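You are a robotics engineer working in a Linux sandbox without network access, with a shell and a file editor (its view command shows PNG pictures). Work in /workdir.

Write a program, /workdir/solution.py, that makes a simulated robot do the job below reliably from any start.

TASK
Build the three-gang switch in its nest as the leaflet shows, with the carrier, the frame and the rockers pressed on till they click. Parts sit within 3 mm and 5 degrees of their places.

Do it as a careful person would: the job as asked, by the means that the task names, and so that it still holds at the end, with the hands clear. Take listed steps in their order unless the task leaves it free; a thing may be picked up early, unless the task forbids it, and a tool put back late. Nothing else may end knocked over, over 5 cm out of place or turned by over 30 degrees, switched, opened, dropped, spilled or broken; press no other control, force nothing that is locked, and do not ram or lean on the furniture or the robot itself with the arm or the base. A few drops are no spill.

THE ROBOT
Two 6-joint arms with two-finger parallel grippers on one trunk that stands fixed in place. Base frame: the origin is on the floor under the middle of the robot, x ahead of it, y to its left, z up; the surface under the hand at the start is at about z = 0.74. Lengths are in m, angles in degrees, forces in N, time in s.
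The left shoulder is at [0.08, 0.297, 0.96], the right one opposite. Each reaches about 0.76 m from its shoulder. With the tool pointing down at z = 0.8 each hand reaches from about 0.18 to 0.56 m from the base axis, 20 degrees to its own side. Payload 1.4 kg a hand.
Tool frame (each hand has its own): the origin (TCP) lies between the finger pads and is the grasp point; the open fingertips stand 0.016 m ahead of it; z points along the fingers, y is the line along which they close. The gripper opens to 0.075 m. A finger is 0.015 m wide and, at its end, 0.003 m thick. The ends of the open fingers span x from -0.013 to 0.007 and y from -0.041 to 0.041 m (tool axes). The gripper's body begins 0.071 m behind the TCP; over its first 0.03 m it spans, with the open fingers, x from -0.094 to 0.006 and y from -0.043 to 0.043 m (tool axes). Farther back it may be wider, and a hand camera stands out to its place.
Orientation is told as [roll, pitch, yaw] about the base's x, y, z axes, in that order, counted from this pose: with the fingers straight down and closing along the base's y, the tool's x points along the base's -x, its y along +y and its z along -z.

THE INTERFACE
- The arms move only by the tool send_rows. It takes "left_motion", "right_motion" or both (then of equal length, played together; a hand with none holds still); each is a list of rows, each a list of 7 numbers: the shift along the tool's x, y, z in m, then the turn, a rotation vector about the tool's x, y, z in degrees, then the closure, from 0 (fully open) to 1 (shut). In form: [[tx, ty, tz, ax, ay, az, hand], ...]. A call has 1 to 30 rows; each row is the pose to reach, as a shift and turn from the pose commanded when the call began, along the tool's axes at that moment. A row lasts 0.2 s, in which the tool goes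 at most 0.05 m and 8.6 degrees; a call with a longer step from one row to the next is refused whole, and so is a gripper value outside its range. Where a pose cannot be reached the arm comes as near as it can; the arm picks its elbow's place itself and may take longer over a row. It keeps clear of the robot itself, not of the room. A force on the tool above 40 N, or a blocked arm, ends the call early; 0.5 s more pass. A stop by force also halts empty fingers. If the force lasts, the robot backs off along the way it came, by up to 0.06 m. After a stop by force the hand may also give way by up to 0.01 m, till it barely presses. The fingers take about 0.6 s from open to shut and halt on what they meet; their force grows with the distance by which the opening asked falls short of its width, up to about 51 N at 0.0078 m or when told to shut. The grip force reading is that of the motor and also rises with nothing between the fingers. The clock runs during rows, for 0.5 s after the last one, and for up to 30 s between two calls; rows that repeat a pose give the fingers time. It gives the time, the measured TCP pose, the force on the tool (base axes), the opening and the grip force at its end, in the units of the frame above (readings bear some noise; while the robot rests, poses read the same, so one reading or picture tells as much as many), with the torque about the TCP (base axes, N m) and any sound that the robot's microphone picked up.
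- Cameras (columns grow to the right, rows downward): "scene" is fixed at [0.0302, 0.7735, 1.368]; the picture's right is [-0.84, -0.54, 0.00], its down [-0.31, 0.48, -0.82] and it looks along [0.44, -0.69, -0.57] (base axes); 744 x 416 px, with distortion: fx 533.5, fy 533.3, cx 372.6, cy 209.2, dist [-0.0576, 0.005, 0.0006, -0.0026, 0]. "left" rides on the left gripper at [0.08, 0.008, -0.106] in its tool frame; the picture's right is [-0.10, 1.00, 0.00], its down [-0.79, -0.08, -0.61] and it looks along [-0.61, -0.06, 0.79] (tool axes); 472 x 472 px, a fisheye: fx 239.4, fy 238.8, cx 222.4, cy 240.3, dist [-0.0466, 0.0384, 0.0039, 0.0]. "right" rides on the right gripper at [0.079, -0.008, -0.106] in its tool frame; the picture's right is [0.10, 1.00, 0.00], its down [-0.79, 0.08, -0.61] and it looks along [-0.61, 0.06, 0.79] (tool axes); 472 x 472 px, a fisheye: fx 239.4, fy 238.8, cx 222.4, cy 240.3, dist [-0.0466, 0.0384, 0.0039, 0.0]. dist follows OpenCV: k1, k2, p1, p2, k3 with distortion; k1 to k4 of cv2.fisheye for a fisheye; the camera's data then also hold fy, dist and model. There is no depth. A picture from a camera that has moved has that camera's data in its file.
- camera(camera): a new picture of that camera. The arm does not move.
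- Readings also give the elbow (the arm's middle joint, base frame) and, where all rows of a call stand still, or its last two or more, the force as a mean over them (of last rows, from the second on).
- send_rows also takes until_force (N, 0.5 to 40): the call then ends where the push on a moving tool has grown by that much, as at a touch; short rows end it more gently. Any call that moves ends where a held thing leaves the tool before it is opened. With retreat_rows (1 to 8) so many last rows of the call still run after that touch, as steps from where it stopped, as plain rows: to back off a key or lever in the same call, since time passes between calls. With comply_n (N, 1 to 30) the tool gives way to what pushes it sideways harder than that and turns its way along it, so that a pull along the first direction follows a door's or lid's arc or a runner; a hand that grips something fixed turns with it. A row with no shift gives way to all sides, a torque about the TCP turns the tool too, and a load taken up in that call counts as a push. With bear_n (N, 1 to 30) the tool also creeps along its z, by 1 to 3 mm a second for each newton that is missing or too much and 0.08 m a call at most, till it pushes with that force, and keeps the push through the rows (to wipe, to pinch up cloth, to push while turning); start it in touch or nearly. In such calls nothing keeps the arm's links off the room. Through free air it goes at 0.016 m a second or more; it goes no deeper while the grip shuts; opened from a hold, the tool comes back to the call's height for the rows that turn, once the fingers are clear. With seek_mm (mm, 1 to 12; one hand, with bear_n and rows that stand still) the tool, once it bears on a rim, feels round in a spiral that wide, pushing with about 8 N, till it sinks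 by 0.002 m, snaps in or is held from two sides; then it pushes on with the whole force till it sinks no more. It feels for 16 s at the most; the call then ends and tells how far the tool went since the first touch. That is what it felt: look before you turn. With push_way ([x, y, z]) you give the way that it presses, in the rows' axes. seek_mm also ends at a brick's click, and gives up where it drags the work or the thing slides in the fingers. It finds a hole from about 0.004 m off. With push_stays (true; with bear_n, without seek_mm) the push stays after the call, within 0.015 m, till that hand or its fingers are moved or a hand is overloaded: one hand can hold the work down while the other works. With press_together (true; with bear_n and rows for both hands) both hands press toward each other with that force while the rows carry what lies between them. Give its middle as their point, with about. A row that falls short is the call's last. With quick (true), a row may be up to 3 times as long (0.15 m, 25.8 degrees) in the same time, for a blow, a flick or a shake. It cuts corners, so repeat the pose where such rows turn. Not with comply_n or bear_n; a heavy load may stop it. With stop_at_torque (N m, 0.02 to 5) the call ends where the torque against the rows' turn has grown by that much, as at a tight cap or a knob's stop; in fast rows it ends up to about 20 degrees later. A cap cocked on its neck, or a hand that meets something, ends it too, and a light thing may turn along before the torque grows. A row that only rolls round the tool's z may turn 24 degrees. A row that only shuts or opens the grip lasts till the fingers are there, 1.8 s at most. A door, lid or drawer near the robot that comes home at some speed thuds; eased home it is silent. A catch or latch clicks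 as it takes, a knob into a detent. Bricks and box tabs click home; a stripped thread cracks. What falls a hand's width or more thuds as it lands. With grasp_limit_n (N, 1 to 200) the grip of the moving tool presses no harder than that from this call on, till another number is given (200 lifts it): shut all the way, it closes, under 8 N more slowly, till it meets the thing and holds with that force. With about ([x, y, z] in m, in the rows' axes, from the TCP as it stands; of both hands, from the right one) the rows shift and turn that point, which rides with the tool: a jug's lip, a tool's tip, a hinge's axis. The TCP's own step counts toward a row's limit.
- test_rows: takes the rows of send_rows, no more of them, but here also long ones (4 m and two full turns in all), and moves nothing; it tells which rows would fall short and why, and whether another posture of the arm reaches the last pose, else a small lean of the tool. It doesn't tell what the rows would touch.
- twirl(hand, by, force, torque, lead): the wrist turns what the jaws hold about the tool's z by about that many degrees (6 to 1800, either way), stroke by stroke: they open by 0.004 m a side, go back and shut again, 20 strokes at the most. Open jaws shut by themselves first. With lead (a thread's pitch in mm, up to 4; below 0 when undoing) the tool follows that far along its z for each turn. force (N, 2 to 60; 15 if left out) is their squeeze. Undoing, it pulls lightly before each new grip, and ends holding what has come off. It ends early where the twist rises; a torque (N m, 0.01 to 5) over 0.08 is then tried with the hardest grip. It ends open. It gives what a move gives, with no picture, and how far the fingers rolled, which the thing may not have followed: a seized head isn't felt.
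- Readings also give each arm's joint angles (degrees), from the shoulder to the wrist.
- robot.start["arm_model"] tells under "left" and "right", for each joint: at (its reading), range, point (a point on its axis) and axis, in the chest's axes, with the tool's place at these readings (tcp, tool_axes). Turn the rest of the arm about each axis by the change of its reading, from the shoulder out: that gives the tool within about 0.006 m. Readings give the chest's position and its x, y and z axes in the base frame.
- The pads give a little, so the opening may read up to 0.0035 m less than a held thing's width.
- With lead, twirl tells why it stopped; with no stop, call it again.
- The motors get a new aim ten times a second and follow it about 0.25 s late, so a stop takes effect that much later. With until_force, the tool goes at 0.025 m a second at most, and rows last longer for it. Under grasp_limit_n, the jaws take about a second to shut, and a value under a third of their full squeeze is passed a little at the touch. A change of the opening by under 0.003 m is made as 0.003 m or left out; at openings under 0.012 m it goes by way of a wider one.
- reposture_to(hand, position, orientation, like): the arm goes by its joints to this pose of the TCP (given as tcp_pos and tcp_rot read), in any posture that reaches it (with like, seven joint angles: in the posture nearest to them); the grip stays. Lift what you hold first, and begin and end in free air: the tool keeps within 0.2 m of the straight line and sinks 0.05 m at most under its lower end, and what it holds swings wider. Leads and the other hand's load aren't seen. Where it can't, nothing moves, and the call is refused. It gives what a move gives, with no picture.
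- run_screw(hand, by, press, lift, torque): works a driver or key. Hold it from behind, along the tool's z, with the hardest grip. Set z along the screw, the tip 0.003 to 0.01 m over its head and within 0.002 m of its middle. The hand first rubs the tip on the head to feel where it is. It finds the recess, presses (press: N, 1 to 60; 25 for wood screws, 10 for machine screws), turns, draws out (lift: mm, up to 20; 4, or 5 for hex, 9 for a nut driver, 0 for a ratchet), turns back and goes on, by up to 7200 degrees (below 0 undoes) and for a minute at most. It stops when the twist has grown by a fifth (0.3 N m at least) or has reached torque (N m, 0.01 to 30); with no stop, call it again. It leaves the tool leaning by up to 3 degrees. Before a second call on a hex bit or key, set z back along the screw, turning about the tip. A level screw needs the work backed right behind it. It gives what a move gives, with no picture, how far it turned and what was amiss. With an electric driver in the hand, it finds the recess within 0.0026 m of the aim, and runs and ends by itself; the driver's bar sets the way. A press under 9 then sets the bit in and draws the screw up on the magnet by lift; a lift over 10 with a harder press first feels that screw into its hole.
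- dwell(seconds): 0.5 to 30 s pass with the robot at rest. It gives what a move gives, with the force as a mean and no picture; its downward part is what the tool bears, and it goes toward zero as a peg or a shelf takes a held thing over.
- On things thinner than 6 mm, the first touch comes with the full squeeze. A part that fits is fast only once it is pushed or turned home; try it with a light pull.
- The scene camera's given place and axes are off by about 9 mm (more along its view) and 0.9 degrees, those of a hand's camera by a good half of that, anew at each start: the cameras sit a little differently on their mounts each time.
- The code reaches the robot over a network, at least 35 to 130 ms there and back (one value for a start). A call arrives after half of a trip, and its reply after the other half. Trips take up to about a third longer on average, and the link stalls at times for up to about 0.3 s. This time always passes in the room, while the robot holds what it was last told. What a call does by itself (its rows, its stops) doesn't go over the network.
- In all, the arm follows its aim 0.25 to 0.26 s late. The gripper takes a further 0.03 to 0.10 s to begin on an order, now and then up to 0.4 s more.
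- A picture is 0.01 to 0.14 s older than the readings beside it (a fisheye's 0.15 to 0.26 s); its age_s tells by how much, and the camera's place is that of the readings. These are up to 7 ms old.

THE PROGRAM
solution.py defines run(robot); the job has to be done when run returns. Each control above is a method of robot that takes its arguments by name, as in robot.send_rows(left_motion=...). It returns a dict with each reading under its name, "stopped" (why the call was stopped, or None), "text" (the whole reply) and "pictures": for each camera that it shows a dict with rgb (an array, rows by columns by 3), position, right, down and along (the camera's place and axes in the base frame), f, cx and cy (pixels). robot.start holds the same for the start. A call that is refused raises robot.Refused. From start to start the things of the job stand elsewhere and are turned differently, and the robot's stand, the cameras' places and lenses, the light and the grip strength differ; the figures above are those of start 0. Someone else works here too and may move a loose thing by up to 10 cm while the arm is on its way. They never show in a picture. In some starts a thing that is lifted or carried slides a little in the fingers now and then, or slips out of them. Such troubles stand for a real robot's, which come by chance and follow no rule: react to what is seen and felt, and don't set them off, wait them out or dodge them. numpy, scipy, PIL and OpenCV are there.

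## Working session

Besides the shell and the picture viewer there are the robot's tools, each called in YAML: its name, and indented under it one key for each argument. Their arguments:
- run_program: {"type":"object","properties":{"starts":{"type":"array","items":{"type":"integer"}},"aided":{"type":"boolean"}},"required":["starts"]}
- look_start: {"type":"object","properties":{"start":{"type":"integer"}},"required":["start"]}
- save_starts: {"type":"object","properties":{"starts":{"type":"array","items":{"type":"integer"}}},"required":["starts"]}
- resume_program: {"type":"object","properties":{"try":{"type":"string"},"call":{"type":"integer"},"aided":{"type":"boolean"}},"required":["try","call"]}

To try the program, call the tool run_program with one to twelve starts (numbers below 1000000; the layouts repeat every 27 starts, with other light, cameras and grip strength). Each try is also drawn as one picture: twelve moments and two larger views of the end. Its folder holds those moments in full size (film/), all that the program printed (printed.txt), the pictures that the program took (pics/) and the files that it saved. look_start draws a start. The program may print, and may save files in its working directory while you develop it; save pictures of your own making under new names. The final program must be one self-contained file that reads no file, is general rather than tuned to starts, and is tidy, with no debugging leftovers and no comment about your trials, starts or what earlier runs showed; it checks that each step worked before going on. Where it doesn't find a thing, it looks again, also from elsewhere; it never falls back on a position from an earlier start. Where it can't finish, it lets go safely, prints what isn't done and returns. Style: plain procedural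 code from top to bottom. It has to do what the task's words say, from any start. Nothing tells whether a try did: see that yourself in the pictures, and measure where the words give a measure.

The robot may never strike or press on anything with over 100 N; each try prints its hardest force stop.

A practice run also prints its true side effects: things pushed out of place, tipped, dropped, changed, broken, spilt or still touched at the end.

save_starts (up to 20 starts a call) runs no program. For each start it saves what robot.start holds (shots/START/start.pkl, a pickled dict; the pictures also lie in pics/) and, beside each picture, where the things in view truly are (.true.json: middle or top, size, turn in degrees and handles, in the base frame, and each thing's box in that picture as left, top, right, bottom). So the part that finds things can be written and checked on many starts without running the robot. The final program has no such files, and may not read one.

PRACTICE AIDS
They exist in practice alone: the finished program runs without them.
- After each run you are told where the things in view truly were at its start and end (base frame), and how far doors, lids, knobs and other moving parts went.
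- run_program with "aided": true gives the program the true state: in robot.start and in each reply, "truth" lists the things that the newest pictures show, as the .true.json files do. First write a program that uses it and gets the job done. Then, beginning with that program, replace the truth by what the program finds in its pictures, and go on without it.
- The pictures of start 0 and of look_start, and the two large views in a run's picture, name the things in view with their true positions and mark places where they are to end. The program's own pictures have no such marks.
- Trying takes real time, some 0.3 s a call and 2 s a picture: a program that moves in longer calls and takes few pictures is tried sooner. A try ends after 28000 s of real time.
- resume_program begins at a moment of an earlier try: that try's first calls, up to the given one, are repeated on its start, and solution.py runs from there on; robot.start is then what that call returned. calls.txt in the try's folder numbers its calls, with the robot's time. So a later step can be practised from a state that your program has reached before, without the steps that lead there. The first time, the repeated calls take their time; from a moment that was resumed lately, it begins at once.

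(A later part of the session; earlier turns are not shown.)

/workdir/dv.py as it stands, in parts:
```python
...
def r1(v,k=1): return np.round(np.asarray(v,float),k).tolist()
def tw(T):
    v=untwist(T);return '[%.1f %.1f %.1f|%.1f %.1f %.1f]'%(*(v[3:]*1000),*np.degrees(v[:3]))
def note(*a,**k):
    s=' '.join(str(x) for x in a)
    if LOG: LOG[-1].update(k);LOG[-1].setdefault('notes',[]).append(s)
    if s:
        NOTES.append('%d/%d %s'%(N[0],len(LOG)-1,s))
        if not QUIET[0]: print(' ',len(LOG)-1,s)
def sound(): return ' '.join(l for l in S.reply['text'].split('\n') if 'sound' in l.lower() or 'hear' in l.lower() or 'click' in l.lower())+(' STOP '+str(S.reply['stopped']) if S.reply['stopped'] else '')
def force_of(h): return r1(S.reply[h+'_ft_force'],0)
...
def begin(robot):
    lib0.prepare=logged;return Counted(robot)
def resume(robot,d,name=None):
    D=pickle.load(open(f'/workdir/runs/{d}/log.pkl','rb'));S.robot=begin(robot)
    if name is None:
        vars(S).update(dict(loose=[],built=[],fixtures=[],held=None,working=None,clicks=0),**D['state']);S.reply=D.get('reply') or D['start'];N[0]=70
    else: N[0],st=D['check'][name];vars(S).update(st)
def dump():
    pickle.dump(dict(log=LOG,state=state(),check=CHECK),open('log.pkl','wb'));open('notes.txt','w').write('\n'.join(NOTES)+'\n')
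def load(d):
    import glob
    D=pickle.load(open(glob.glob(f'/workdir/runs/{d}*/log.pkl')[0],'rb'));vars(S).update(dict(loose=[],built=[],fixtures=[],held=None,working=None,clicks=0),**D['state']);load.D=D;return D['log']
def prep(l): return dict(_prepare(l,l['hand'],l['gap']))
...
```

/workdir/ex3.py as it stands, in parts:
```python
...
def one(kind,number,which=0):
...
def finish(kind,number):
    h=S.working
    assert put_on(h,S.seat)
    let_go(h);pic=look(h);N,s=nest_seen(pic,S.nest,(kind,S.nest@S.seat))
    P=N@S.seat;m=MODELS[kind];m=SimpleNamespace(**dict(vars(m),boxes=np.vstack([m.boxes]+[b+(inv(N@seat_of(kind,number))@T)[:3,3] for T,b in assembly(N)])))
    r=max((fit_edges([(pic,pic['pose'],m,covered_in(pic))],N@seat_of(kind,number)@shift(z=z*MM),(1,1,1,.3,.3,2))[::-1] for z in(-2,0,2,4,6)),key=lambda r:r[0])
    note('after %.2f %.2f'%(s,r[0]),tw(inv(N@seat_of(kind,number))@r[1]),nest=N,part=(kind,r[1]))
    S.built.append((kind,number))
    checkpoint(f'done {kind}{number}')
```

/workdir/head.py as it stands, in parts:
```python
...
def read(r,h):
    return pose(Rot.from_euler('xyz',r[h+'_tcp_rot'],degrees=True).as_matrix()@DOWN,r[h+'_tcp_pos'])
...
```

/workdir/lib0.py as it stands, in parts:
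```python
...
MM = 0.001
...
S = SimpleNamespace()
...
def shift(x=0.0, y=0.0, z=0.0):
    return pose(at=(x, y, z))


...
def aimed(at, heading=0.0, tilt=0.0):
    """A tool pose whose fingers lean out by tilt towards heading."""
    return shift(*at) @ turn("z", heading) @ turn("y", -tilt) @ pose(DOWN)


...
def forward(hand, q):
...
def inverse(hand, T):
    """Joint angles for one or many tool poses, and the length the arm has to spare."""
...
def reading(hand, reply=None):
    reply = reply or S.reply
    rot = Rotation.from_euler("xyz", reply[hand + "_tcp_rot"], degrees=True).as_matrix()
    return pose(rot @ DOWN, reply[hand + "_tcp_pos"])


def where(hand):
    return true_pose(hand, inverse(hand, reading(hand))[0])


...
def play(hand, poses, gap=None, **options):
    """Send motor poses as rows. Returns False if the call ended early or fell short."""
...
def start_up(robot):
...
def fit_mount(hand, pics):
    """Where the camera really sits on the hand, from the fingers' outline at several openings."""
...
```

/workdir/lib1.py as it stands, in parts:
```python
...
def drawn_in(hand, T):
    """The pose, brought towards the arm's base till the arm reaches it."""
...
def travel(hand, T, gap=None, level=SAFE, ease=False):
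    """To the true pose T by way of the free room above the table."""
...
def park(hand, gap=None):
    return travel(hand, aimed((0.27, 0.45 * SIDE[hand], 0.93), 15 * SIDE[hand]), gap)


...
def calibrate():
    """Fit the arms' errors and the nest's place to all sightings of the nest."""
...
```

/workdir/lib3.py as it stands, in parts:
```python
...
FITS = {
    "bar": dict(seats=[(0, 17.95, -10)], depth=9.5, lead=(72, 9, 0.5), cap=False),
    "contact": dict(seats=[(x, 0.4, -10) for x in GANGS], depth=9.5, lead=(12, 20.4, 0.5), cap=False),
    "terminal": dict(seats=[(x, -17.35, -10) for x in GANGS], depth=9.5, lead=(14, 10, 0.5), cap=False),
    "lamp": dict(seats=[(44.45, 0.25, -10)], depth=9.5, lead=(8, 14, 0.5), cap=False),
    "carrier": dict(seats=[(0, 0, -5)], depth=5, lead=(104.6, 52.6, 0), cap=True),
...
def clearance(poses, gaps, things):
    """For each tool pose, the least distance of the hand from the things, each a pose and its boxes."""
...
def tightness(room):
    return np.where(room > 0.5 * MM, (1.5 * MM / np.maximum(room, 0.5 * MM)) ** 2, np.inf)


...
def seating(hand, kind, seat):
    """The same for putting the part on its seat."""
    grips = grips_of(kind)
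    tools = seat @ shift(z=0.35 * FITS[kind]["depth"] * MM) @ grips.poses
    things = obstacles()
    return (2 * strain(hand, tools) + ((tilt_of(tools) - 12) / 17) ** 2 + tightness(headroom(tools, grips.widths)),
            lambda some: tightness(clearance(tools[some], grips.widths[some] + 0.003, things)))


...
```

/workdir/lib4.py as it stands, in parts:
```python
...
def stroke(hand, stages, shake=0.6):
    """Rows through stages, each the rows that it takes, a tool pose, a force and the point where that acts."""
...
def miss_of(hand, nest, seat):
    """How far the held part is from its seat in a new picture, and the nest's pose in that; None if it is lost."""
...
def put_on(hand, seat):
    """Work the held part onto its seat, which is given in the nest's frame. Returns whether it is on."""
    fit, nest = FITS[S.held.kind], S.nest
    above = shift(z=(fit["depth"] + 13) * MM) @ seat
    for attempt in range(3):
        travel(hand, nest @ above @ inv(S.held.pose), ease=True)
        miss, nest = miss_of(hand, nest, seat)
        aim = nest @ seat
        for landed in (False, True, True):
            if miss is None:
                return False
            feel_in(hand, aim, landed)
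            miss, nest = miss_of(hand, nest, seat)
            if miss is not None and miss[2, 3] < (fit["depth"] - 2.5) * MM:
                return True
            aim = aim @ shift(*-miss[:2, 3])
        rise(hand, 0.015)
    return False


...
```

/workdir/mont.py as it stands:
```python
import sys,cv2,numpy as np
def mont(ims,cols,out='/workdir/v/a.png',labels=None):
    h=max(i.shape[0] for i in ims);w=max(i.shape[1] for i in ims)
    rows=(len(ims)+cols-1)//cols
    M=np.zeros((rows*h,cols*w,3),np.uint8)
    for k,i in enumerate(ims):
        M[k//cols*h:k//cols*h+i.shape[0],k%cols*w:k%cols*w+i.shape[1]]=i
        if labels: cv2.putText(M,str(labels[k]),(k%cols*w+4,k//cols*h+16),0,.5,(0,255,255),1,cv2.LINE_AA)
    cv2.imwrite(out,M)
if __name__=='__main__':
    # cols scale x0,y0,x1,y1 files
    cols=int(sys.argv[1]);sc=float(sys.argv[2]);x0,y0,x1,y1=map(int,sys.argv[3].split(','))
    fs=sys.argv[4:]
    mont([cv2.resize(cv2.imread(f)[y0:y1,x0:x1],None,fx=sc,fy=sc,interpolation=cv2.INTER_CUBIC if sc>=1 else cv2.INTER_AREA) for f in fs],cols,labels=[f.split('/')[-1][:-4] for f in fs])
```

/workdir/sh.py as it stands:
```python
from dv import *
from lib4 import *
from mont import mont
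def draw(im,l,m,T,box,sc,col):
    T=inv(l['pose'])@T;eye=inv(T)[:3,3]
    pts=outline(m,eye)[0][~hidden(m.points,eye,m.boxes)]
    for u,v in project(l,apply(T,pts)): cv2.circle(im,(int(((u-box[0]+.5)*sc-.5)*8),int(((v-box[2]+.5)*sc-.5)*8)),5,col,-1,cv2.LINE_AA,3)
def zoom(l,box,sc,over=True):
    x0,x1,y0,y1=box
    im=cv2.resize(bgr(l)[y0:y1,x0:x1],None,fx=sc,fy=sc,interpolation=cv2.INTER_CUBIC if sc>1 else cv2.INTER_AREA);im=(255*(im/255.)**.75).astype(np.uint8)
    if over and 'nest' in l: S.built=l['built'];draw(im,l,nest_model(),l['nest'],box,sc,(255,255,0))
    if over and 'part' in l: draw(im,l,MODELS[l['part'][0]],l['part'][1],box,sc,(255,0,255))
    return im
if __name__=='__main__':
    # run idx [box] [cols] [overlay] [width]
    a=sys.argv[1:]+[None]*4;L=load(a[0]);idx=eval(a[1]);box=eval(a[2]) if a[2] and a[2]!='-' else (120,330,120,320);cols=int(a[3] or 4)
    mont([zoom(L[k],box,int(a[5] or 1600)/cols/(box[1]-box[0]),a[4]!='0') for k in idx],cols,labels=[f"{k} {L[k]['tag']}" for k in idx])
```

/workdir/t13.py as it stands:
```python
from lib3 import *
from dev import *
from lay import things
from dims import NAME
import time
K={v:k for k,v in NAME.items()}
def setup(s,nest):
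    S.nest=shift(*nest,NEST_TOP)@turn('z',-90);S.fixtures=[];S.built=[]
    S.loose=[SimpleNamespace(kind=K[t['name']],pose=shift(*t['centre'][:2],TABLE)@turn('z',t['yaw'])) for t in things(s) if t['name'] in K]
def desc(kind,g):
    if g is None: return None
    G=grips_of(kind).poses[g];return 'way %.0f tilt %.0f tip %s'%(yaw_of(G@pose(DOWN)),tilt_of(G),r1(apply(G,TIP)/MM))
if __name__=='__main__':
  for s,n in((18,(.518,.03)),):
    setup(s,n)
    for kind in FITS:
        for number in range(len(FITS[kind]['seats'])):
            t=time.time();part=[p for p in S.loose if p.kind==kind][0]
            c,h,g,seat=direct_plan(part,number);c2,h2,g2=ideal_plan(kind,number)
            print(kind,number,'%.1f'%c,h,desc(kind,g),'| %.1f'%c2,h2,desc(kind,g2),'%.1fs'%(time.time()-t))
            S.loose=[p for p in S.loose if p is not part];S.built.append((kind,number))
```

```bash
cd /workdir; python - <<'E'
s=open('lib3.py').read()
s=s.replace('''            lambda some: tightness(clearance(tools[some], grips.widths[some] + 0.003, things)))''','''            lambda some: tightness(np.minimum(clearance(tools[some], grips.widths[some] - 0.002, things),
                                              clearance(tools[some], grips.widths[some] + 0.005, things))))''')
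open('lib3.py','w').write(s)
s=open('lib4.py').read()
s=s.replace('''            if miss is not None and miss[2, 3] < (fit["depth"] - 2.5) * MM:
                return True
''','''            if miss is None or miss[2, 3] < (fit["depth"] - 2.5) * MM:
                return miss is not None
''')
open('lib4.py','w').write(s)
s=open('ex3.py').read()
s=s.replace('''    assert put_on(h,S.seat)
''','''    ok=put_on(h,S.seat);print('put',ok)
    if FITS[kind]['cap']: held_press(h)
''')
s+='''
def held_press(h):
    seat=S.nest@S.seat;T=seat@inv(S.held.pose);at=seat[:3,3];down=np.array([0,0,-1.])
    stages=[(0,T,4*down,at)]
    for push in range(8,33,4):
        stages.append((4,T,push*down,at));c=S.clicks
        done=play(h,stroke(h,stages,.4));stages=stages[-1:]
        note('press',push,force_of(h),tw(inv(T)@where(h)),sound())
        if S.clicks>c or not done: break
    miss_of(h,S.nest,S.seat)
    play(h,stroke(h,stages+[(6,T,0*down,at)],0))
    miss_of(h,S.nest,S.seat)
def fix_mount():
    import pickle
    D=pickle.load(open('/workdir/runs/011_start18/log.pkl','rb'))
    S.mount['right']=fit_mount('right',[prep(l) for l in D['log'] if l.get('tag')=='finger' and l['hand']=='right'])[1]
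    calibrate()
'''
open('ex3.py','w').write(s)
E
cat > solution.py <<'E'
import sys;sys.path.insert(0,'/workdir')
from ex3 import *
def run(robot):
  try:
    resume(robot,'022_start18','done terminal1');fix_mount()
    one('terminal',2)
    one('lamp',0)
    one('carrier',0)
    for k in range(3): one('toggle',k)
    one('frame',0)
    one('rocker',1)
    one('rocker',0)
  finally: dump()
E
python t13.py
```

```text
bar 0 3.4 left way 0 tilt 24 tip [2.7, 0.0, 12.0] | 2.7 left way 90 tilt 21 tip [0.0, 4.3, 12.0] 1.0s
contact 0 2.4 left way 90 tilt 15 tip [0.0, 0.0, 12.0] | 2.2 left way 90 tilt 15 tip [0.0, 0.0, 12.0] 0.6s
contact 1 2.5 left way -90 tilt 18 tip [0.0, 0.0, 12.0] | 2.4 left way 90 tilt 21 tip [0.0, 2.8, 12.0] 0.8s
contact 2 6.3 left way 90 tilt 39 tip [0.0, 2.8, 13.5] | 2.5 left way 90 tilt 21 tip [0.0, 2.8, 12.0] 0.6s
terminal 0 2.6 left way -90 tilt 12 tip [0.0, 2.3, 10.5] | 2.4 left way 90 tilt 12 tip [-0.0, -2.3, 10.5] 0.9s
terminal 1 2.8 left way 90 tilt 15 tip [0.0, 0.0, 10.5] | 2.6 left way 90 tilt 15 tip [0.0, 0.0, 10.5] 0.8s
terminal 2 4.1 right way 90 tilt 30 tip [0.0, 4.7, 13.5] | 2.8 left way 90 tilt 18 tip [0.0, 0.0, 12.0] 0.7s
lamp 0 4.1 left way 0 tilt 27 tip [6.0, 0.0, 12.0] | 3.7 right way 180 tilt 18 tip [4.0, -0.0, 10.5] 1.4s
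carrier 0 2.3 left way 0 tilt 18 tip [0.0, 0.0, 10.5] | 2.2 left way 0 tilt 18 tip [0.0, 0.0, 10.5] 1.4s
toggle 0 2.5 left way 90 tilt 15 tip [0.0, 0.0, 20.0] | 2.1 left way 90 tilt 15 tip [0.0, 0.0, 20.0] 0.5s
toggle 1 3.9 right way 180 tilt 30 tip [0.0, 0.0, 21.5] | 2.6 left way 0 tilt 18 tip [0.0, 0.0, 20.0] 0.3s
toggle 2 5.9 right way 0 tilt 42 tip [4.7, 0.0, 23.0] | 3.1 left way 0 tilt 24 tip [0.0, 0.0, 21.5] 0.6s
frame 0 5.4 right way 180 tilt 30 tip [0.0, 0.0, 6.0] | 3.1 left way 0 tilt 18 tip [0.0, 0.0, 4.5] 1.1s
rocker 0 2.6 left way 0 tilt 15 tip [0.0, 0.0, 6.0] | 2.4 left way 0 tilt 15 tip [0.0, 0.0, 6.0] 0.4s
rocker 1 4.1 right way 180 tilt 30 tip [0.0, 0.0, 7.5] | 2.8 left way 0 tilt 18 tip [0.0, 0.0, 6.0] 0.5s
rocker 2 inf None None | 3.3 left way 0 tilt 24 tip [0.0, 0.0, 7.5] 0.2s
```

resume_program:
  try: "022_start18"
  call: 210

```text
start 18: the program crashed; ended at 847 s after 135 calls; force stops 0; side effects: none; picture: runs/023_start18/film.png
truly, at the start (base frame, m): common bar middle [0.498, 0.199, 0.749], turned 39.0 degrees; neon lamp block middle [0.425, 0.092, 0.749], turned -15.0 degrees; screw terminal middle [0.488, 0.373, 0.749], turned 169.0 degrees; seesaw contact middle [0.352, -0.023, 0.749], turned 143.0 degrees; plunger toggle middle [0.65, -0.013, 0.753], turned 17.0 degrees; screw terminal middle [0.541, 0.411, 0.749], turned -100.0 degrees; seesaw contact middle [0.613, 0.186, 0.749], turned -31.0 degrees; plunger toggle middle [0.387, -0.088, 0.753], turned -50.0 degrees; screw terminal middle [0.588, -0.064, 0.749], turned -15.0 degrees; seesaw contact middle [0.439, 0.272, 0.749], turned 119.0 degrees; plunger toggle middle [0.625, -0.279, 0.753], turned -160.0 degrees; toggle carrier middle [0.399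, 0.18, 0.749], turned -85.0 degrees; gold frame middle [0.512, -0.213, 0.744], turned -140.0 degrees; white rocker middle [0.376, 0.021, 0.746], turned -89.0 degrees; white rocker middle [0.739, -0.214, 0.746], turned -38.0 degrees; white rocker middle [0.531, -0.107, 0.746], turned 128.0 degrees
truly, at the end (base frame, m): common bar middle [0.536, 0.03, 0.763], turned -90.0 degrees; neon lamp block middle [0.518, -0.044, 0.754], turned -77.0 degrees; plunger toggle middle [0.65, -0.013, 0.753], turned 17.0 degrees; seesaw contact middle [0.518, 0.0, 0.763], turned -90.0 degrees; plunger toggle middle [0.518, 0.06, 0.773], turned -90.0 degrees; seesaw contact middle [0.519, 0.03, 0.763], turned 90.0 degrees; plunger toggle middle [0.519, 0.03, 0.773], turned -90.0 degrees; toggle carrier middle [0.518, 0.03, 0.769], turned -90.0 degrees; gold frame middle [0.512, -0.213, 0.744], turned -140.0 degrees; white rocker middle [0.376, 0.021, 0.746], turned -89.0 degrees; white rocker middle [0.739, -0.214, 0.746], turned -38.0 degrees; white rocker middle [0.531, -0.107, 0.746], turned 128.0 degrees; switch housing middle [0.518, 0.03, 0.757], turned -90.0 degrees; toggle holder middle [0.618, -0.17, 0.751], turned -90.0 degrees; leaflet middle [0.825, 0.094, 0.873], turned -97.0 degrees; frame rest middle [0.508, -0.32, 0.747], turned -90.0 degrees
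0.77 [-0.1 -0.0 0.0|-0.0 -0.2 0.1]
  16 nest 0.94 miss [-0.0 0.2 2.0|-0.6 -0.2 0.1]
put True
  16 press 8 [-0.0, -0.0, 7.0] [0.9 -0.1 -1.8|0.3 0.2 -0.1] 
  16 press 12 [2.0, -1.0, 13.0] [1.0 -0.4 -1.2|0.1 0.2 0.0] 
  16 press 16 [2.0, -1.0, 15.0] [1.3 -0.6 -0.6|0.3 0.4 0.0] 
  16 press 20 [1.0, -1.0, 19.0] [2.6 -0.9 0.2|0.1 0.4 -0.1] 
  16 REPLY heard: snap
  16 press 24 [-5.0, 1.0, 22.0] [2.9 -2.5 2.0|0.8 0.7 -0.2] heard: snap
  16 press 28 [-1.0, -0.0, 26.0] [5.3 -3.5 3.4|1.1 0.9 -0.4] 
  16 press 32 [-2.0, 1.0, 29.0] [8.4 -6.2 8.0|1.7 1.3 -0.5] 
  17 held 0.76 [-0.0 0.0 -0.0|-0.0 0.1 -0.0]
  17 nest 0.19 miss [7.6 3.8 -14.6|4.3 -4.3 0.7]
  18 held 0.77 [-0.0 0.0 0.0|-0.0 0.0 0.0]
  18 nest 0.93 miss [-0.3 -0.2 1.0|0.3 -0.3 -0.1]
  19 after 0.92 0.81 [-0.0 0.1 1.7|0.1 0.2 0.0]
== done carrier0 call 292 t 708
  20 close 0.76 0.79
toggle 0 left 2.6 way -90 tilt 15 tip [0.0, 0.0, 20.0]
  21 pre 0.67 [1.7 -4.7 -0.0|0.0 -0.1 0.2]
  21 off [-0.0 -0.1 1.4|-0.3 0.0 0.1]
  22 shut 0.55 w 23.1 [-0.0 0.0 -0.8|0.0 0.0 -0.0]
== held toggle0 call 302 t 732
  23 held 0.53 [0.2 0.1 -0.1|0.0 -0.0 0.0]
  23 nest 0.65 miss [1.3 -2.4 19.6|-0.5 0.3 0.0]
  24 held 0.63 [0.1 0.1 -0.1|0.0 -0.0 -0.0]
  24 nest 0.72 miss [1.6 -3.3 1.8|-0.3 -0.6 0.4]
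put True
  25 after 0.73 0.88 [-0.1 0.2 -1.2|-1.8 -0.1 -0.4]
== done toggle0 call 311 t 753
  26 close 0.55 0.69
toggle 1 right 3.6 way 0 tilt 27 tip [0.0, 0.0, 21.5]
  27 pre 0.66 [-2.6 -1.0 -0.6|-0.1 0.2 1.9]
  27 off [0.1 0.4 0.4|-0.1 -0.1 -0.1]
  28 shut 0.48 w 18.5 [0.5 0.0 -0.6|-0.0 0.1 0.0]
== held toggle1 call 322 t 784
  29 held 0.29 [-0.1 0.0 -0.1|-0.0 0.0 -0.0]
  29 nest 0.67 miss [-3.1 0.2 10.5|0.2 0.4 -0.3]
  30 held 0.56 [0.0 -0.0 0.1|-0.0 0.2 0.0]
  30 nest 0.80 miss [-2.7 -0.0 2.1|-0.4 0.7 -0.2]
put True
  31 after 0.79 0.86 [-0.1 0.2 0.2|-0.5 -0.6 0.3]
== done toggle1 call 332 t 807
  32 close 0.53 0.70
toggle 2 right 5.4 way 0 tilt 39 tip [0.0, 0.0, 23.0]
  33 pre 0.74 [0.8 1.4 -0.5|0.0 0.2 -1.5]
  33 off [-7.9 0.4 -5.3|-0.2 -0.7 0.0]
  33 width 0.0
Traceback (most recent call last):
  File "solution.py", line 9, in run
    for k in range(3): one('toggle',k)
                       ~~~^^^^^^^^^^^^
  File "/workdir/ex3.py", line 10, in one
    assert take(h,part,g)
           ~~~~^^^^^^^^^^
AssertionError
```

```bash
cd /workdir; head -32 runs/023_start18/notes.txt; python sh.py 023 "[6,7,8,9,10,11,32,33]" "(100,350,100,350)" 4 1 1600
```

```text
213/0 close 0.62 0.81
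215/1 pre 0.85 [-1.3 3.8 -0.1|0.0 -0.2 2.2]
221/1 off [-2.9 -0.7 -0.7|0.2 -0.1 -0.1]
223/2 shut 0.71 w 12.6 [-0.8 1.3 -1.0|0.0 0.0 0.0]
== held terminal2 call 224 t 539
227/3 held 0.59 [0.2 -0.1 0.3|0.1 0.0 -0.0]
227/3 nest 0.69 miss [0.2 -3.0 27.9|-0.4 -0.4 0.2]
230/4 held 0.41 [0.2 0.0 0.1|0.1 -0.0 -0.0]
230/4 nest 0.66 miss [-0.6 4.2 2.1|1.5 0.5 -0.3]
234/5 after 0.71 0.85 [0.1 -0.0 0.5|0.3 0.5 0.3]
== done terminal2 call 234 t 562
236/6 close 0.76 0.83
238/7 pre 0.88 [-3.7 2.8 0.2|0.1 -0.1 -1.3]
244/7 off [0.3 -0.7 1.1|0.1 -0.1 0.2]
246/8 shut 0.29 w 12.9 [-2.2 -0.1 -4.0|-0.0 -0.0 0.0]
== held lamp0 call 247 t 602
250/9 held 0.42 [-0.6 -0.0 0.7|-0.0 0.0 -0.0]
250/9 nest 0.72 miss [0.2 1.8 21.8|-0.8 -0.7 -0.0]
253/10 held 0.48 [-0.9 -0.0 1.0|-0.0 0.0 -0.0]
253/10 nest 0.65 miss [-2.4 3.0 5.1|1.3 0.1 -0.7]
257/11 after 0.64 0.53 [-0.0 0.1 -2.1|-0.1 0.0 0.1]
== done lamp0 call 257 t 626
260/12 close 0.93 0.89
263/13 pre 0.88 [-0.0 0.0 -0.9|0.1 -0.2 0.2]
269/13 off [-0.2 1.1 -0.4|-0.1 -0.1 0.1]
271/14 shut 0.80 w 56.0 [-0.9 0.9 -0.2|0.0 0.1 0.0]
== held carrier0 call 272 t 672
275/15 held 0.76 [-0.2 -0.9 -0.0|0.1 1.2 0.0]
275/15 nest 0.89 miss [0.9 -0.3 11.8|0.1 -0.9 0.1]
278/16 held 0.77 [-0.1 -0.0 0.0|-0.0 -0.2 0.1]
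278/16 nest 0.94 miss [-0.0 0.2 2.0|-0.6 -0.2 0.1]
279/16 press 8 [-0.0, -0.0, 7.0] [0.9 -0.1 -1.8|0.3 0.2 -0.1] 
```

View /workdir/v/a.png

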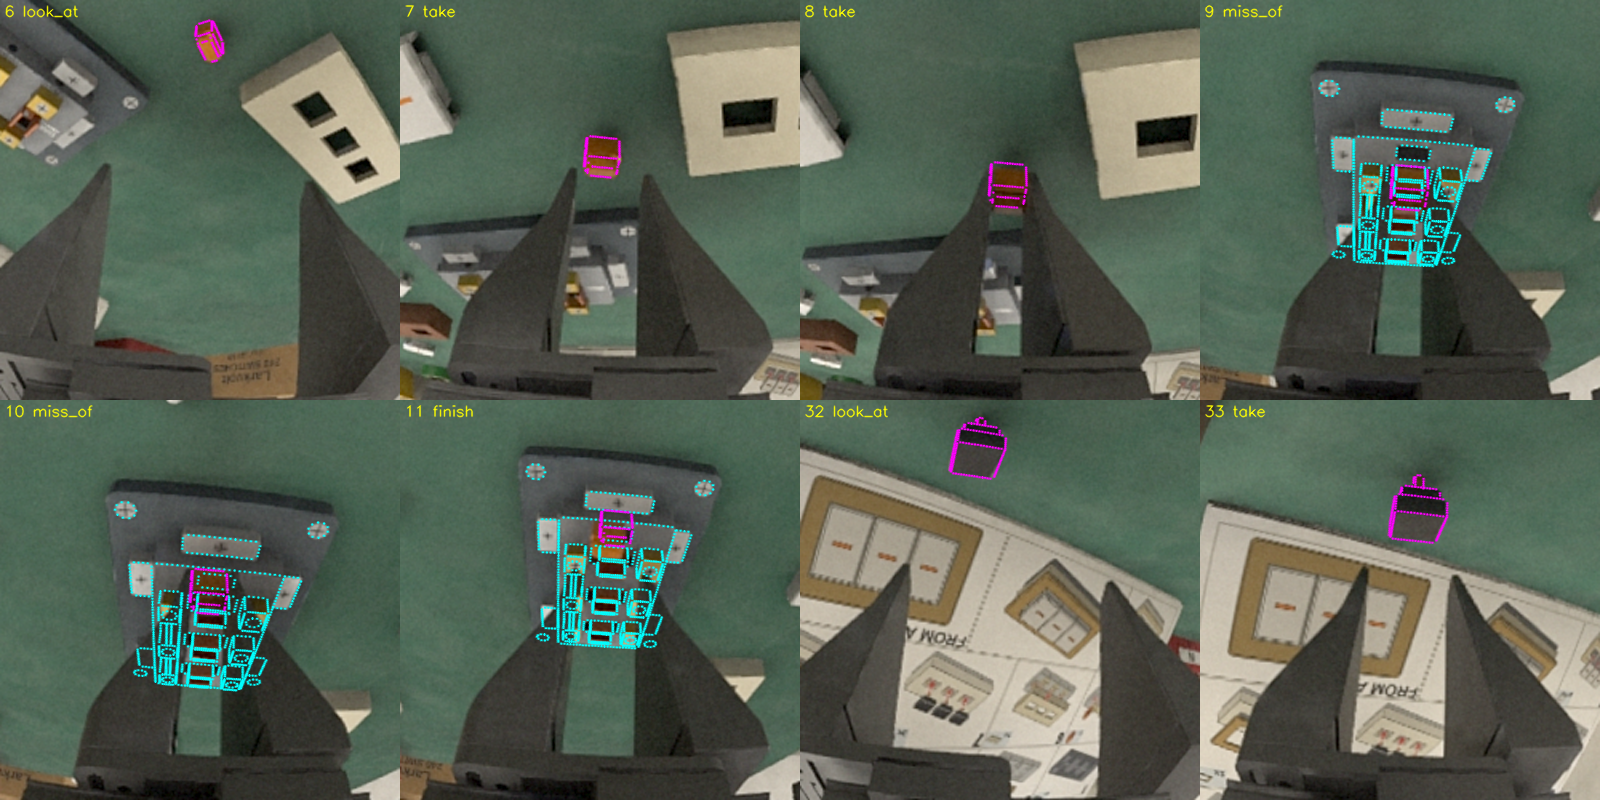

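```bash
cd /workdir; tail -5 runs/023_start18/calls.txt; cat > solution.py <<'E'
import sys;sys.path.insert(0,'/workdir')
from ex3 import *
import lib0,lib4
def run(robot):
  try:
    resume(robot,'023_start18','done toggle1')
    old=lib0.move
    def mv(h,T,*a,**k):
        r=old(h,T,*a,**k);q=inverse(h,reading(h))[0];qc,sp=inverse(h,S.command[h])
        note('mv',r1((where(h)-T)[:3,3]/MM),'F',force_of(h),'dq',r1(np.degrees(q-qc)),'q',r1(np.degrees(q),0),'spare %.0f'%(sp/MM));return r
    lib0.move=mv
    try: one('toggle',2)
    except AssertionError: print(S.reply['text'])
    h='right'
    for p in [(.5,-.2,.85),(.45,-.1,.85),(.55,-.2,.82),(.4,-.3,.82)]:
        T=aimed(p,0,25);travel(h,T);mv(h,T);mv(h,shift(z=-.02)@T)
    S.reply=S.robot.camera(camera='scene')
  finally: dump()
E
```

```text
341 838.7 s send_rows
342 842.9 s send_rows
343 844.3 s send_rows
344 845.3 s send_rows
345 847.2 s send_rows
```

resume_program:
  try: "023_start18"
  call: 332

```text
start 18: the program ran to its end; ended at 913 s after 35 calls; force stops 0; side effects: none; picture: runs/024_start18/film.png
truly, at the start (base frame, m): common bar middle [0.498, 0.199, 0.749], turned 39.0 degrees; neon lamp block middle [0.425, 0.092, 0.749], turned -15.0 degrees; screw terminal middle [0.488, 0.373, 0.749], turned 169.0 degrees; seesaw contact middle [0.352, -0.023, 0.749], turned 143.0 degrees; plunger toggle middle [0.65, -0.013, 0.753], turned 17.0 degrees; screw terminal middle [0.541, 0.411, 0.749], turned -100.0 degrees; seesaw contact middle [0.613, 0.186, 0.749], turned -31.0 degrees; plunger toggle middle [0.387, -0.088, 0.753], turned -50.0 degrees; screw terminal middle [0.588, -0.064, 0.749], turned -15.0 degrees; seesaw contact middle [0.439, 0.272, 0.749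], turned 119.0 degrees; plunger toggle middle [0.625, -0.279, 0.753], turned -160.0 degrees; toggle carrier middle [0.399, 0.18, 0.749], turned -85.0 degrees; gold frame middle [0.512, -0.213, 0.744], turned -140.0 degrees; white rocker middle [0.376, 0.021, 0.746], turned -89.0 degrees; white rocker middle [0.739, -0.214, 0.746], turned -38.0 degrees; white rocker middle [0.531, -0.107, 0.746], turned 128.0 degrees
truly, at the end (base frame, m): common bar middle [0.535, 0.03, 0.763], turned -90.0 degrees; neon lamp block middle [0.518, -0.044, 0.754], turned -77.0 degrees; screw terminal middle [0.501, 0.06, 0.763], turned 90.0 degrees; seesaw contact middle [0.518, 0.06, 0.763], turned -90.0 degrees; plunger toggle middle [0.517, -0.001, 0.773], turned 89.0 degrees; screw terminal middle [0.5, 0.03, 0.763], turned -90.0 degrees; seesaw contact middle [0.518, -0.001, 0.763], turned -90.0 degrees; plunger toggle middle [0.518, 0.06, 0.773], turned -91.0 degrees; screw terminal middle [0.5, 0.0, 0.763], turned -90.0 degrees; seesaw contact middle [0.518, 0.03, 0.763], turned 90.0 degrees; plunger toggle middle [0.518, 0.03, 0.773], turned -91.0 degrees; toggle carrier middle [0.518, 0.03, 0.769], turned -90.0 degrees; gold frame middle [0.512, -0.213, 0.744], turned -140.0 degrees; white rocker middle [0.376, 0.021, 0.746], turned -89.0 degrees; white rocker middle [0.739, -0.214, 0.746], turned -38.0 degrees; white rocker middle [0.531, -0.107, 0.746], turned 128.0 degrees
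  0 close 0.52 0.71
toggle 2 right 5.5 way 0 tilt 39 tip [0.0, 0.0, 23.0]
  1 pre 0.70 [0.7 0.6 -0.2|-0.0 0.0 1.5]
  1 mv [-2.3, 0.0, -1.6] F [-7.0, -4.0, 0.0] dq [0.1, -0.6, 1.4, -0.5, -0.1, -0.2] q [28.0, 76.0, 32.0, 32.0, 95.0, 10.0] spare 6
  1 mv [0.6, 0.1, 0.8] F [-4.0, -2.0, 0.0] dq [0.0, -0.1, 0.1, -0.2, 0.1, 0.0] q [27.0, 76.0, 31.0, 32.0, 95.0, 10.0] spare 6
  1 mv [-0.9, -0.7, -1.6] F [2.0, 1.0, -0.0] dq [-0.0, 0.3, -0.4, 0.5, -0.1, -0.0] q [27.0, 77.0, 32.0, 30.0, 95.0, 10.0] spare 7
  1 mv [-1.9, -0.3, -7.0] F [8.0, 5.0, -2.0] dq [0.0, 1.0, -0.6, 0.4, -0.1, -0.1] q [27.0, 78.0, 32.0, 30.0, 95.0, 10.0] spare 7
  1 mv [0.6, 0.1, 2.8] F [-5.0, -2.0, -0.0] dq [0.0, -0.3, 0.0, 0.1, 0.1, -0.1] q [27.0, 77.0, 33.0, 30.0, 95.0, 10.0] spare 7
  1 mv [3.1, 0.7, 5.4] F [-7.0, -3.0, 1.0] dq [-0.1, -0.0, -0.8, 0.1, -0.0, 0.1] q [27.0, 77.0, 32.0, 30.0, 95.0, 10.0] spare 7
  1 off [-5.8 -0.3 -2.2|-0.1 -0.7 0.2]
  2 shut 0.65 w 18.5 [-2.7 0.1 -7.3|0.0 0.1 0.0]
== held toggle2 call 345 t 847
  3 held 0.63 [-0.1 0.1 -0.3|0.0 0.0 -0.0]
  3 nest 0.75 miss [-1.2 -2.7 19.0|-0.8 0.3 -0.2]
  4 held 0.62 [0.1 0.0 0.1|0.0 0.1 0.0]
  4 nest 0.73 miss [1.2 1.1 0.0|0.3 0.4 0.2]
put True
  5 after 0.80 0.87 [-0.1 -0.1 -0.2|0.3 -0.8 -0.7]
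== done toggle2 call 354 t 869
  5 mv [-0.8, -0.2, 0.2] F [2.0, 0.0, -1.0] dq [-0.1, -0.2, 0.2, -0.0, -0.2, 0.1] q [15.0, 32.0, 94.0, 28.0, 95.0, 16.0] spare 122
  5 mv [-0.3, 1.3, -0.3] F [2.0, 0.0, 1.0] dq [0.1, 0.0, -0.0, -0.0, -0.1, 0.0] q [15.0, 34.0, 96.0, 24.0, 95.0, 15.0] spare 128
  5 mv [0.8, -0.2, 1.5] F [-2.0, -2.0, -0.0] dq [-0.1, -0.1, -0.2, 0.2, 0.1, 0.2] q [30.0, 30.0, 96.0, 29.0, 102.0, 30.0] spare 129
  5 mv [0.7, 0.2, 0.7] F [0.0, -1.0, -1.0] dq [-0.0, -0.0, -0.1, 0.0, -0.0, 0.0] q [30.0, 32.0, 98.0, 25.0, 102.0, 30.0] spare 135
  5 mv [2.1, 0.8, 3.1] F [1.0, 0.0, -0.0] dq [-0.0, -0.2, -0.4, 0.0, -0.2, 0.2] q [14.0, 45.0, 79.0, 29.0, 95.0, 14.0] spare 83
  5 mv [1.5, 0.9, 2.5] F [1.0, -1.0, 0.0] dq [0.1, -0.2, -0.1, -0.1, 0.0, 0.2] q [14.0, 46.0, 81.0, 26.0, 95.0, 14.0] spare 87
  5 mv [2.3, 0.8, 2.6] F [2.0, -1.0, 1.0] dq [0.1, -0.2, -0.3, 0.1, 0.1, 0.3] q [2.0, 14.0, 128.0, 10.0, 90.0, 3.0] spare 238
  5 mv [0.4, 0.3, 2.1] F [1.0, 0.0, 1.0] dq [-0.1, -0.4, 0.1, 0.1, -0.2, 0.1] q [1.0, 17.0, 130.0, 6.0, 90.0, 3.0] spare 244
```

```bash
cd /workdir; cat > solution.py <<'E'
import sys;sys.path.insert(0,'/workdir')
from ex3 import *
import pickle
def run(robot):
    start_up(begin(robot));rng=np.random.default_rng(0);out=[]
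    for h in HANDS: park(h)
    for h in HANDS:
        for x,tilt in[(.35,5),(.48,15),(.58,28),(.66,42)]:
            T=drawn_in(h,aimed((x,.28*SIDE[h],.83),0,tilt));travel(h,T);q0=inverse(h,T)[0]
            for rep in range(3):
              for name,st in dict(a=np.linspace(1.45,.3,14),b=np.linspace(2.4,.4,14),c=np.linspace(2.4,.4,26),d=np.linspace(3.4,.6,26),e=np.repeat(np.linspace(1.7,.3,13),2)).items():
                sg=(-1)**(np.arange(len(st))//(2 if name=='e' else 1))
                rows=[shift(z=.015)@shift(x=-.005)@T]*2+[T]+[forward(h,q0+STICKING*s*k) for s,k in zip(st,sg)]+[T]
                ok=play(h,rows)
                out.append((h,x,name,rep,np.degrees(inverse(h,reading(h))[0]-q0),(reading(h)-T)[:3,3]/MM,ok))
            # dead band
            for j in range(6):
                for s in(1,-1):
                    d=np.zeros(6);d[j]=np.radians(s*3*(-1 if j==1 else 1))
                    play(h,[forward(h,q0+d*k) for k in np.r_[.5,1,1,np.linspace(1,0,8)]])
                    out.append((h,x,'lag%d'%j,s,np.degrees(inverse(h,reading(h))[0]-q0),None,True))
        park(h)
    pickle.dump(out,open('out.pkl','wb'))
E
```

```text
(no output)
```

run_program:
  starts: [18,7]

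```text
start 18: the program ran to its end; ended at 1195 s after 288 calls; force stops 0; side effects: none; picture: runs/025_start18/film.png
truly, at the start (base frame, m): common bar middle [0.498, 0.199, 0.749], turned 39.0 degrees; neon lamp block middle [0.425, 0.092, 0.749], turned -15.0 degrees; screw terminal middle [0.488, 0.373, 0.749], turned 169.0 degrees; seesaw contact middle [0.352, -0.023, 0.749], turned 143.0 degrees; plunger toggle middle [0.65, -0.013, 0.753], turned 17.0 degrees; screw terminal middle [0.541, 0.411, 0.749], turned -100.0 degrees; seesaw contact middle [0.613, 0.186, 0.749], turned -31.0 degrees; plunger toggle middle [0.387, -0.088, 0.753], turned -50.0 degrees; screw terminal middle [0.588, -0.064, 0.749], turned -15.0 degrees; seesaw contact middle [0.439, 0.272, 0.749], turned 119.0 degrees; plunger toggle middle [0.625, -0.279, 0.753], turned -160.0 degrees; toggle carrier middle [0.399, 0.18, 0.749], turned -85.0 degrees; gold frame middle [0.512, -0.213, 0.744], turned -140.0 degrees; white rocker middle [0.376, 0.021, 0.746], turned -89.0 degrees; white rocker middle [0.739, -0.214, 0.746], turned -38.0 degrees; white rocker middle [0.531, -0.107, 0.746], turned 128.0 degrees
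truly, at the end (base frame, m): common bar middle [0.498, 0.199, 0.749], turned 39.0 degrees; neon lamp block middle [0.425, 0.092, 0.749], turned -15.0 degrees; screw terminal middle [0.488, 0.373, 0.749], turned 169.0 degrees; seesaw contact middle [0.352, -0.023, 0.749], turned 143.0 degrees; plunger toggle middle [0.65, -0.013, 0.753], turned 17.0 degrees; screw terminal middle [0.541, 0.411, 0.749], turned -100.0 degrees; seesaw contact middle [0.613, 0.186, 0.749], turned -31.0 degrees; plunger toggle middle [0.387, -0.088, 0.753], turned -50.0 degrees; screw terminal middle [0.588, -0.064, 0.749], turned -15.0 degrees; seesaw contact middle [0.365, 0.329, 0.749], turned 105.0 degrees; plunger toggle middle [0.625, -0.279, 0.753], turned -160.0 degrees; toggle carrier middle [0.399, 0.18, 0.749], turned -85.0 degrees; gold frame middle [0.512, -0.213, 0.744], turned -140.0 degrees; white rocker middle [0.376, 0.021, 0.746], turned -89.0 degrees; white rocker middle [0.739, -0.214, 0.746], turned -38.0 degrees; white rocker middle [0.531, -0.107, 0.746], turned 128.0 degrees

start 7: the program ran to its end; ended at 1176 s after 288 calls; force stops 0; side effects: none; picture: runs/025_start7/film.png
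truly, at the start (base frame, m): common bar middle [0.541, -0.176, 0.749], turned 13.0 degrees; neon lamp block middle [0.518, 0.325, 0.749], turned -22.0 degrees; screw terminal middle [0.568, 0.084, 0.749], turned 122.0 degrees; seesaw contact middle [0.487, 0.363, 0.749], turned 57.0 degrees; plunger toggle middle [0.348, -0.039, 0.753], turned 118.0 degrees; screw terminal middle [0.6, 0.28, 0.749], turned -100.0 degrees; seesaw contact middle [0.512, 0.208, 0.749], turned 93.0 degrees; plunger toggle middle [0.731, -0.028, 0.753], turned 124.0 degrees; screw terminal middle [0.669, 0.154, 0.749], turned -42.0 degrees; seesaw contact middle [0.602, 0.238, 0.749], turned -146.0 degrees; plunger toggle middle [0.395, -0.016, 0.753], turned 38.0 degrees; toggle carrier middle [0.521, 0.45, 0.749], turned -20.0 degrees; gold frame middle [0.56, -0.274, 0.744], turned -128.0 degrees; white rocker middle [0.475, -0.114, 0.746], turned 173.0 degrees; white rocker middle [0.434, 0.063, 0.746], turned -49.0 degrees; white rocker middle [0.494, 0.116, 0.746], turned 8.0 degrees
truly, at the end (base frame, m): common bar middle [0.541, -0.176, 0.749], turned 13.0 degrees; neon lamp block middle [0.518, 0.325, 0.749], turned -22.0 degrees; screw terminal middle [0.568, 0.084, 0.749], turned 122.0 degrees; seesaw contact middle [0.487, 0.363, 0.749], turned 57.0 degrees; plunger toggle middle [0.348, -0.039, 0.753], turned 118.0 degrees; screw terminal middle [0.6, 0.28, 0.749], turned -100.0 degrees; seesaw contact middle [0.512, 0.208, 0.749], turned 93.0 degrees; plunger toggle middle [0.731, -0.028, 0.753], turned 124.0 degrees; screw terminal middle [0.669, 0.154, 0.749], turned -42.0 degrees; seesaw contact middle [0.602, 0.238, 0.749], turned -146.0 degrees; plunger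 toggle middle [0.395, -0.016, 0.753], turned 38.0 degrees; toggle carrier middle [0.521, 0.45, 0.749], turned -20.0 degrees; gold frame middle [0.56, -0.274, 0.744], turned -128.0 degrees; white rocker middle [0.475, -0.114, 0.746], turned 173.0 degrees; white rocker middle [0.434, 0.063, 0.746], turned -49.0 degrees; white rocker middle [0.494, 0.116, 0.746], turned 8.0 degrees
```

```bash
cd /workdir; cat > t16.py <<'E'
import pickle,numpy as np
np.set_printoptions(precision=2,suppress=True,linewidth=200)
R={}
for r in('025_start18','025_start7'):
    O=pickle.load(open(f'runs/{r}/out.pkl','rb'))
    for h in('left','right'):
        for x in(.35,.48,.58,.66):
            o=[a for a in O if a[0]==h and a[1]==x]
            lag=np.array([[a[4][j] for a in o if a[2]=='lag%d'%j] for j in range(6)])
            D=[a for a in o if len(a[2])==1];m=np.mean([a[4] for a in D],0);mp=np.mean([a[5] for a in D],0)
            print(r,h,x,'half band',np.abs(lag[:,0]-lag[:,1])/2,'mid',lag.mean(1)[1:4],'mean',m[1:4],mp,all(a[6] for a in o))
            for n in'abcde': R.setdefault((x,n),[]).extend([np.r_[a[4]-m,a[5]-mp] for a in D if a[2]==n])
for k,v in R.items(): print(k,np.sqrt((np.array(v)**2).mean(0)))
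E
python t16.py
```

```text
025_start18 left 0.35 half band [0.22 0.68 0.32 0.24 0.4  0.36] mid [ 0.23 -0.17 -0.04] mean [0.13 0.06 0.08] [-1.03  0.41 -0.79] True
025_start18 left 0.48 half band [0.23 0.7  0.29 0.12 0.22 0.43] mid [ 0.22 -0.1   0.22] mean [ 0.08 -0.05  0.07] [-0.12  0.21 -0.31] True
025_start18 left 0.58 half band [0.16 0.76 0.08 0.28 0.46 0.36] mid [0.32 0.15 0.3 ] mean [ 0.12  0.12 -0.  ] [-0.92 -0.15 -1.71] True
025_start18 left 0.66 half band [0.26 0.95 0.06 0.46 0.52 0.45] mid [ 0.22 -0.13 -0.16] mean [0.19 0.1  0.05] [-1.14 -0.29 -2.66] True
025_start18 right 0.35 half band [0.27 0.48 0.46 0.57 0.3  0.43] mid [ 0.35  0.23 -0.12] mean [0.1  0.05 0.03] [-0.7   0.29 -0.6 ] True
025_start18 right 0.48 half band [0.2  0.63 0.02 0.52 0.36 0.39] mid [ 0.14 -0.    0.15] mean [ 0.11 -0.01  0.03] [-0.29 -0.21 -0.71] True
025_start18 right 0.58 half band [0.22 0.77 0.   0.32 0.34 0.45] mid [ 0.17 -0.19 -0.05] mean [ 0.06  0.02 -0.01] [-0.23 -0.21 -0.65] True
025_start18 right 0.66 half band [0.15 1.06 0.07 0.64 0.37 0.24] mid [ 0.21 -0.01  0.03] mean [ 0.12 -0.09  0.05] [ 0.01  0.47 -0.71] True
025_start7 left 0.35 half band [0.16 0.62 0.47 0.35 0.19 0.4 ] mid [0.17 0.06 0.12] mean [ 0.11 -0.1   0.15] [-0.23  0.09 -0.14] True
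025_start7 left 0.48 half band [0.24 0.84 0.25 0.24 0.46 0.48] mid [ 0.33 -0.03 -0.  ] mean [ 0.27 -0.15  0.02] [ 0.26  0.48 -1.21] True
025_start7 left 0.58 half band [0.03 0.98 0.23 0.46 0.58 0.45] mid [0.1  0.05 0.1 ] mean [ 0.14  0.08 -0.03] [-0.63  0.28 -1.6 ] True
025_start7 left 0.66 half band [0.19 0.93 0.35 0.32 0.23 0.34] mid [ 0.36 -0.04  0.02] mean [ 0.19 -0.09  0.01] [ 0.01  0.21 -1.31] True
025_start7 right 0.35 half band [0.38 0.53 0.19 0.55 0.45 0.41] mid [-0.02  0.09 -0.36] mean [ 0.15  0.04 -0.02] [-0.54  0.01 -0.85] True
025_start7 right 0.48 half band [0.13 0.58 0.57 0.49 0.34 0.2 ] mid [ 0.05  0.09 -0.01] mean [0.07 0.01 0.09] [-0.59  0.2  -0.53] True
025_start7 right 0.58 half band [0.15 0.78 0.29 0.25 0.63 0.48] mid [0.25 0.11 0.05] mean [ 0.11  0.1  -0.01] [-0.75  0.23 -1.48] True
025_start7 right 0.66 half band [0.21 1.16 0.71 0.24 0.35 0.45] mid [ 0.18  0.2  -0.09] mean [ 0.11  0.27 -0.1 ] [-1.23 -0.14 -2.58] True
(0.35, 'a') [0.1  0.15 0.18 0.2  0.05 0.12 1.09 0.51 1.03]
(0.35, 'b') [0.1  0.15 0.14 0.11 0.09 0.15 0.73 0.44 0.73]
(0.35, 'c') [0.11 0.16 0.11 0.18 0.08 0.16 0.6  0.58 0.78]
(0.35, 'd') [0.14 0.22 0.2  0.17 0.08 0.18 0.94 0.84 1.03]
(0.35, 'e') [0.07 0.19 0.19 0.16 0.06 0.1  0.96 0.39 0.94]
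(0.48, 'a') [0.09 0.21 0.24 0.19 0.11 0.1  1.26 0.7  1.39]
(0.48, 'b') [0.09 0.12 0.21 0.23 0.06 0.17 0.86 0.72 1.19]
(0.48, 'c') [0.1  0.12 0.19 0.22 0.08 0.11 1.17 0.66 1.01]
(0.48, 'd') [0.1  0.2  0.26 0.2  0.06 0.14 1.03 0.71 1.  ]
(0.48, 'e') [0.09 0.19 0.33 0.21 0.08 0.13 1.42 0.78 1.45]
(0.58, 'a') [0.08 0.23 0.29 0.3  0.1  0.11 1.41 0.68 2.19]
(0.58, 'b') [0.08 0.3  0.3  0.26 0.07 0.05 1.12 0.62 2.43]
(0.58, 'c') [0.09 0.14 0.37 0.22 0.13 0.15 1.25 0.7  1.74]
(0.58, 'd') [0.09 0.12 0.23 0.27 0.09 0.15 0.71 0.76 1.51]
(0.58, 'e') [0.06 0.24 0.16 0.28 0.09 0.11 1.12 0.52 2.34]
(0.66, 'a') [0.06 0.16 0.25 0.13 0.1  0.1  1.27 0.46 2.42]
(0.66, 'b') [0.1  0.18 0.31 0.17 0.09 0.11 1.21 0.8  1.98]
(0.66, 'c') [0.07 0.2  0.36 0.25 0.12 0.11 1.37 0.65 2.38]
(0.66, 'd') [0.12 0.25 0.42 0.26 0.11 0.1  1.28 1.02 2.02]
(0.66, 'e') [0.09 0.22 0.48 0.26 0.11 0.11 1.67 0.75 2.88]
```

```bash
cd /workdir; python - <<'E'
from sh import *
L=load('023')
ims=[]
for o in(0,1):
  for k in (7,8,9,10,11):
    l=dict(L[k]);l.pop('nest',None);ims.append(zoom(l,(195,265,165,255),4.5,o))
mont(ims,5)
E
```

```text
(no output)
```

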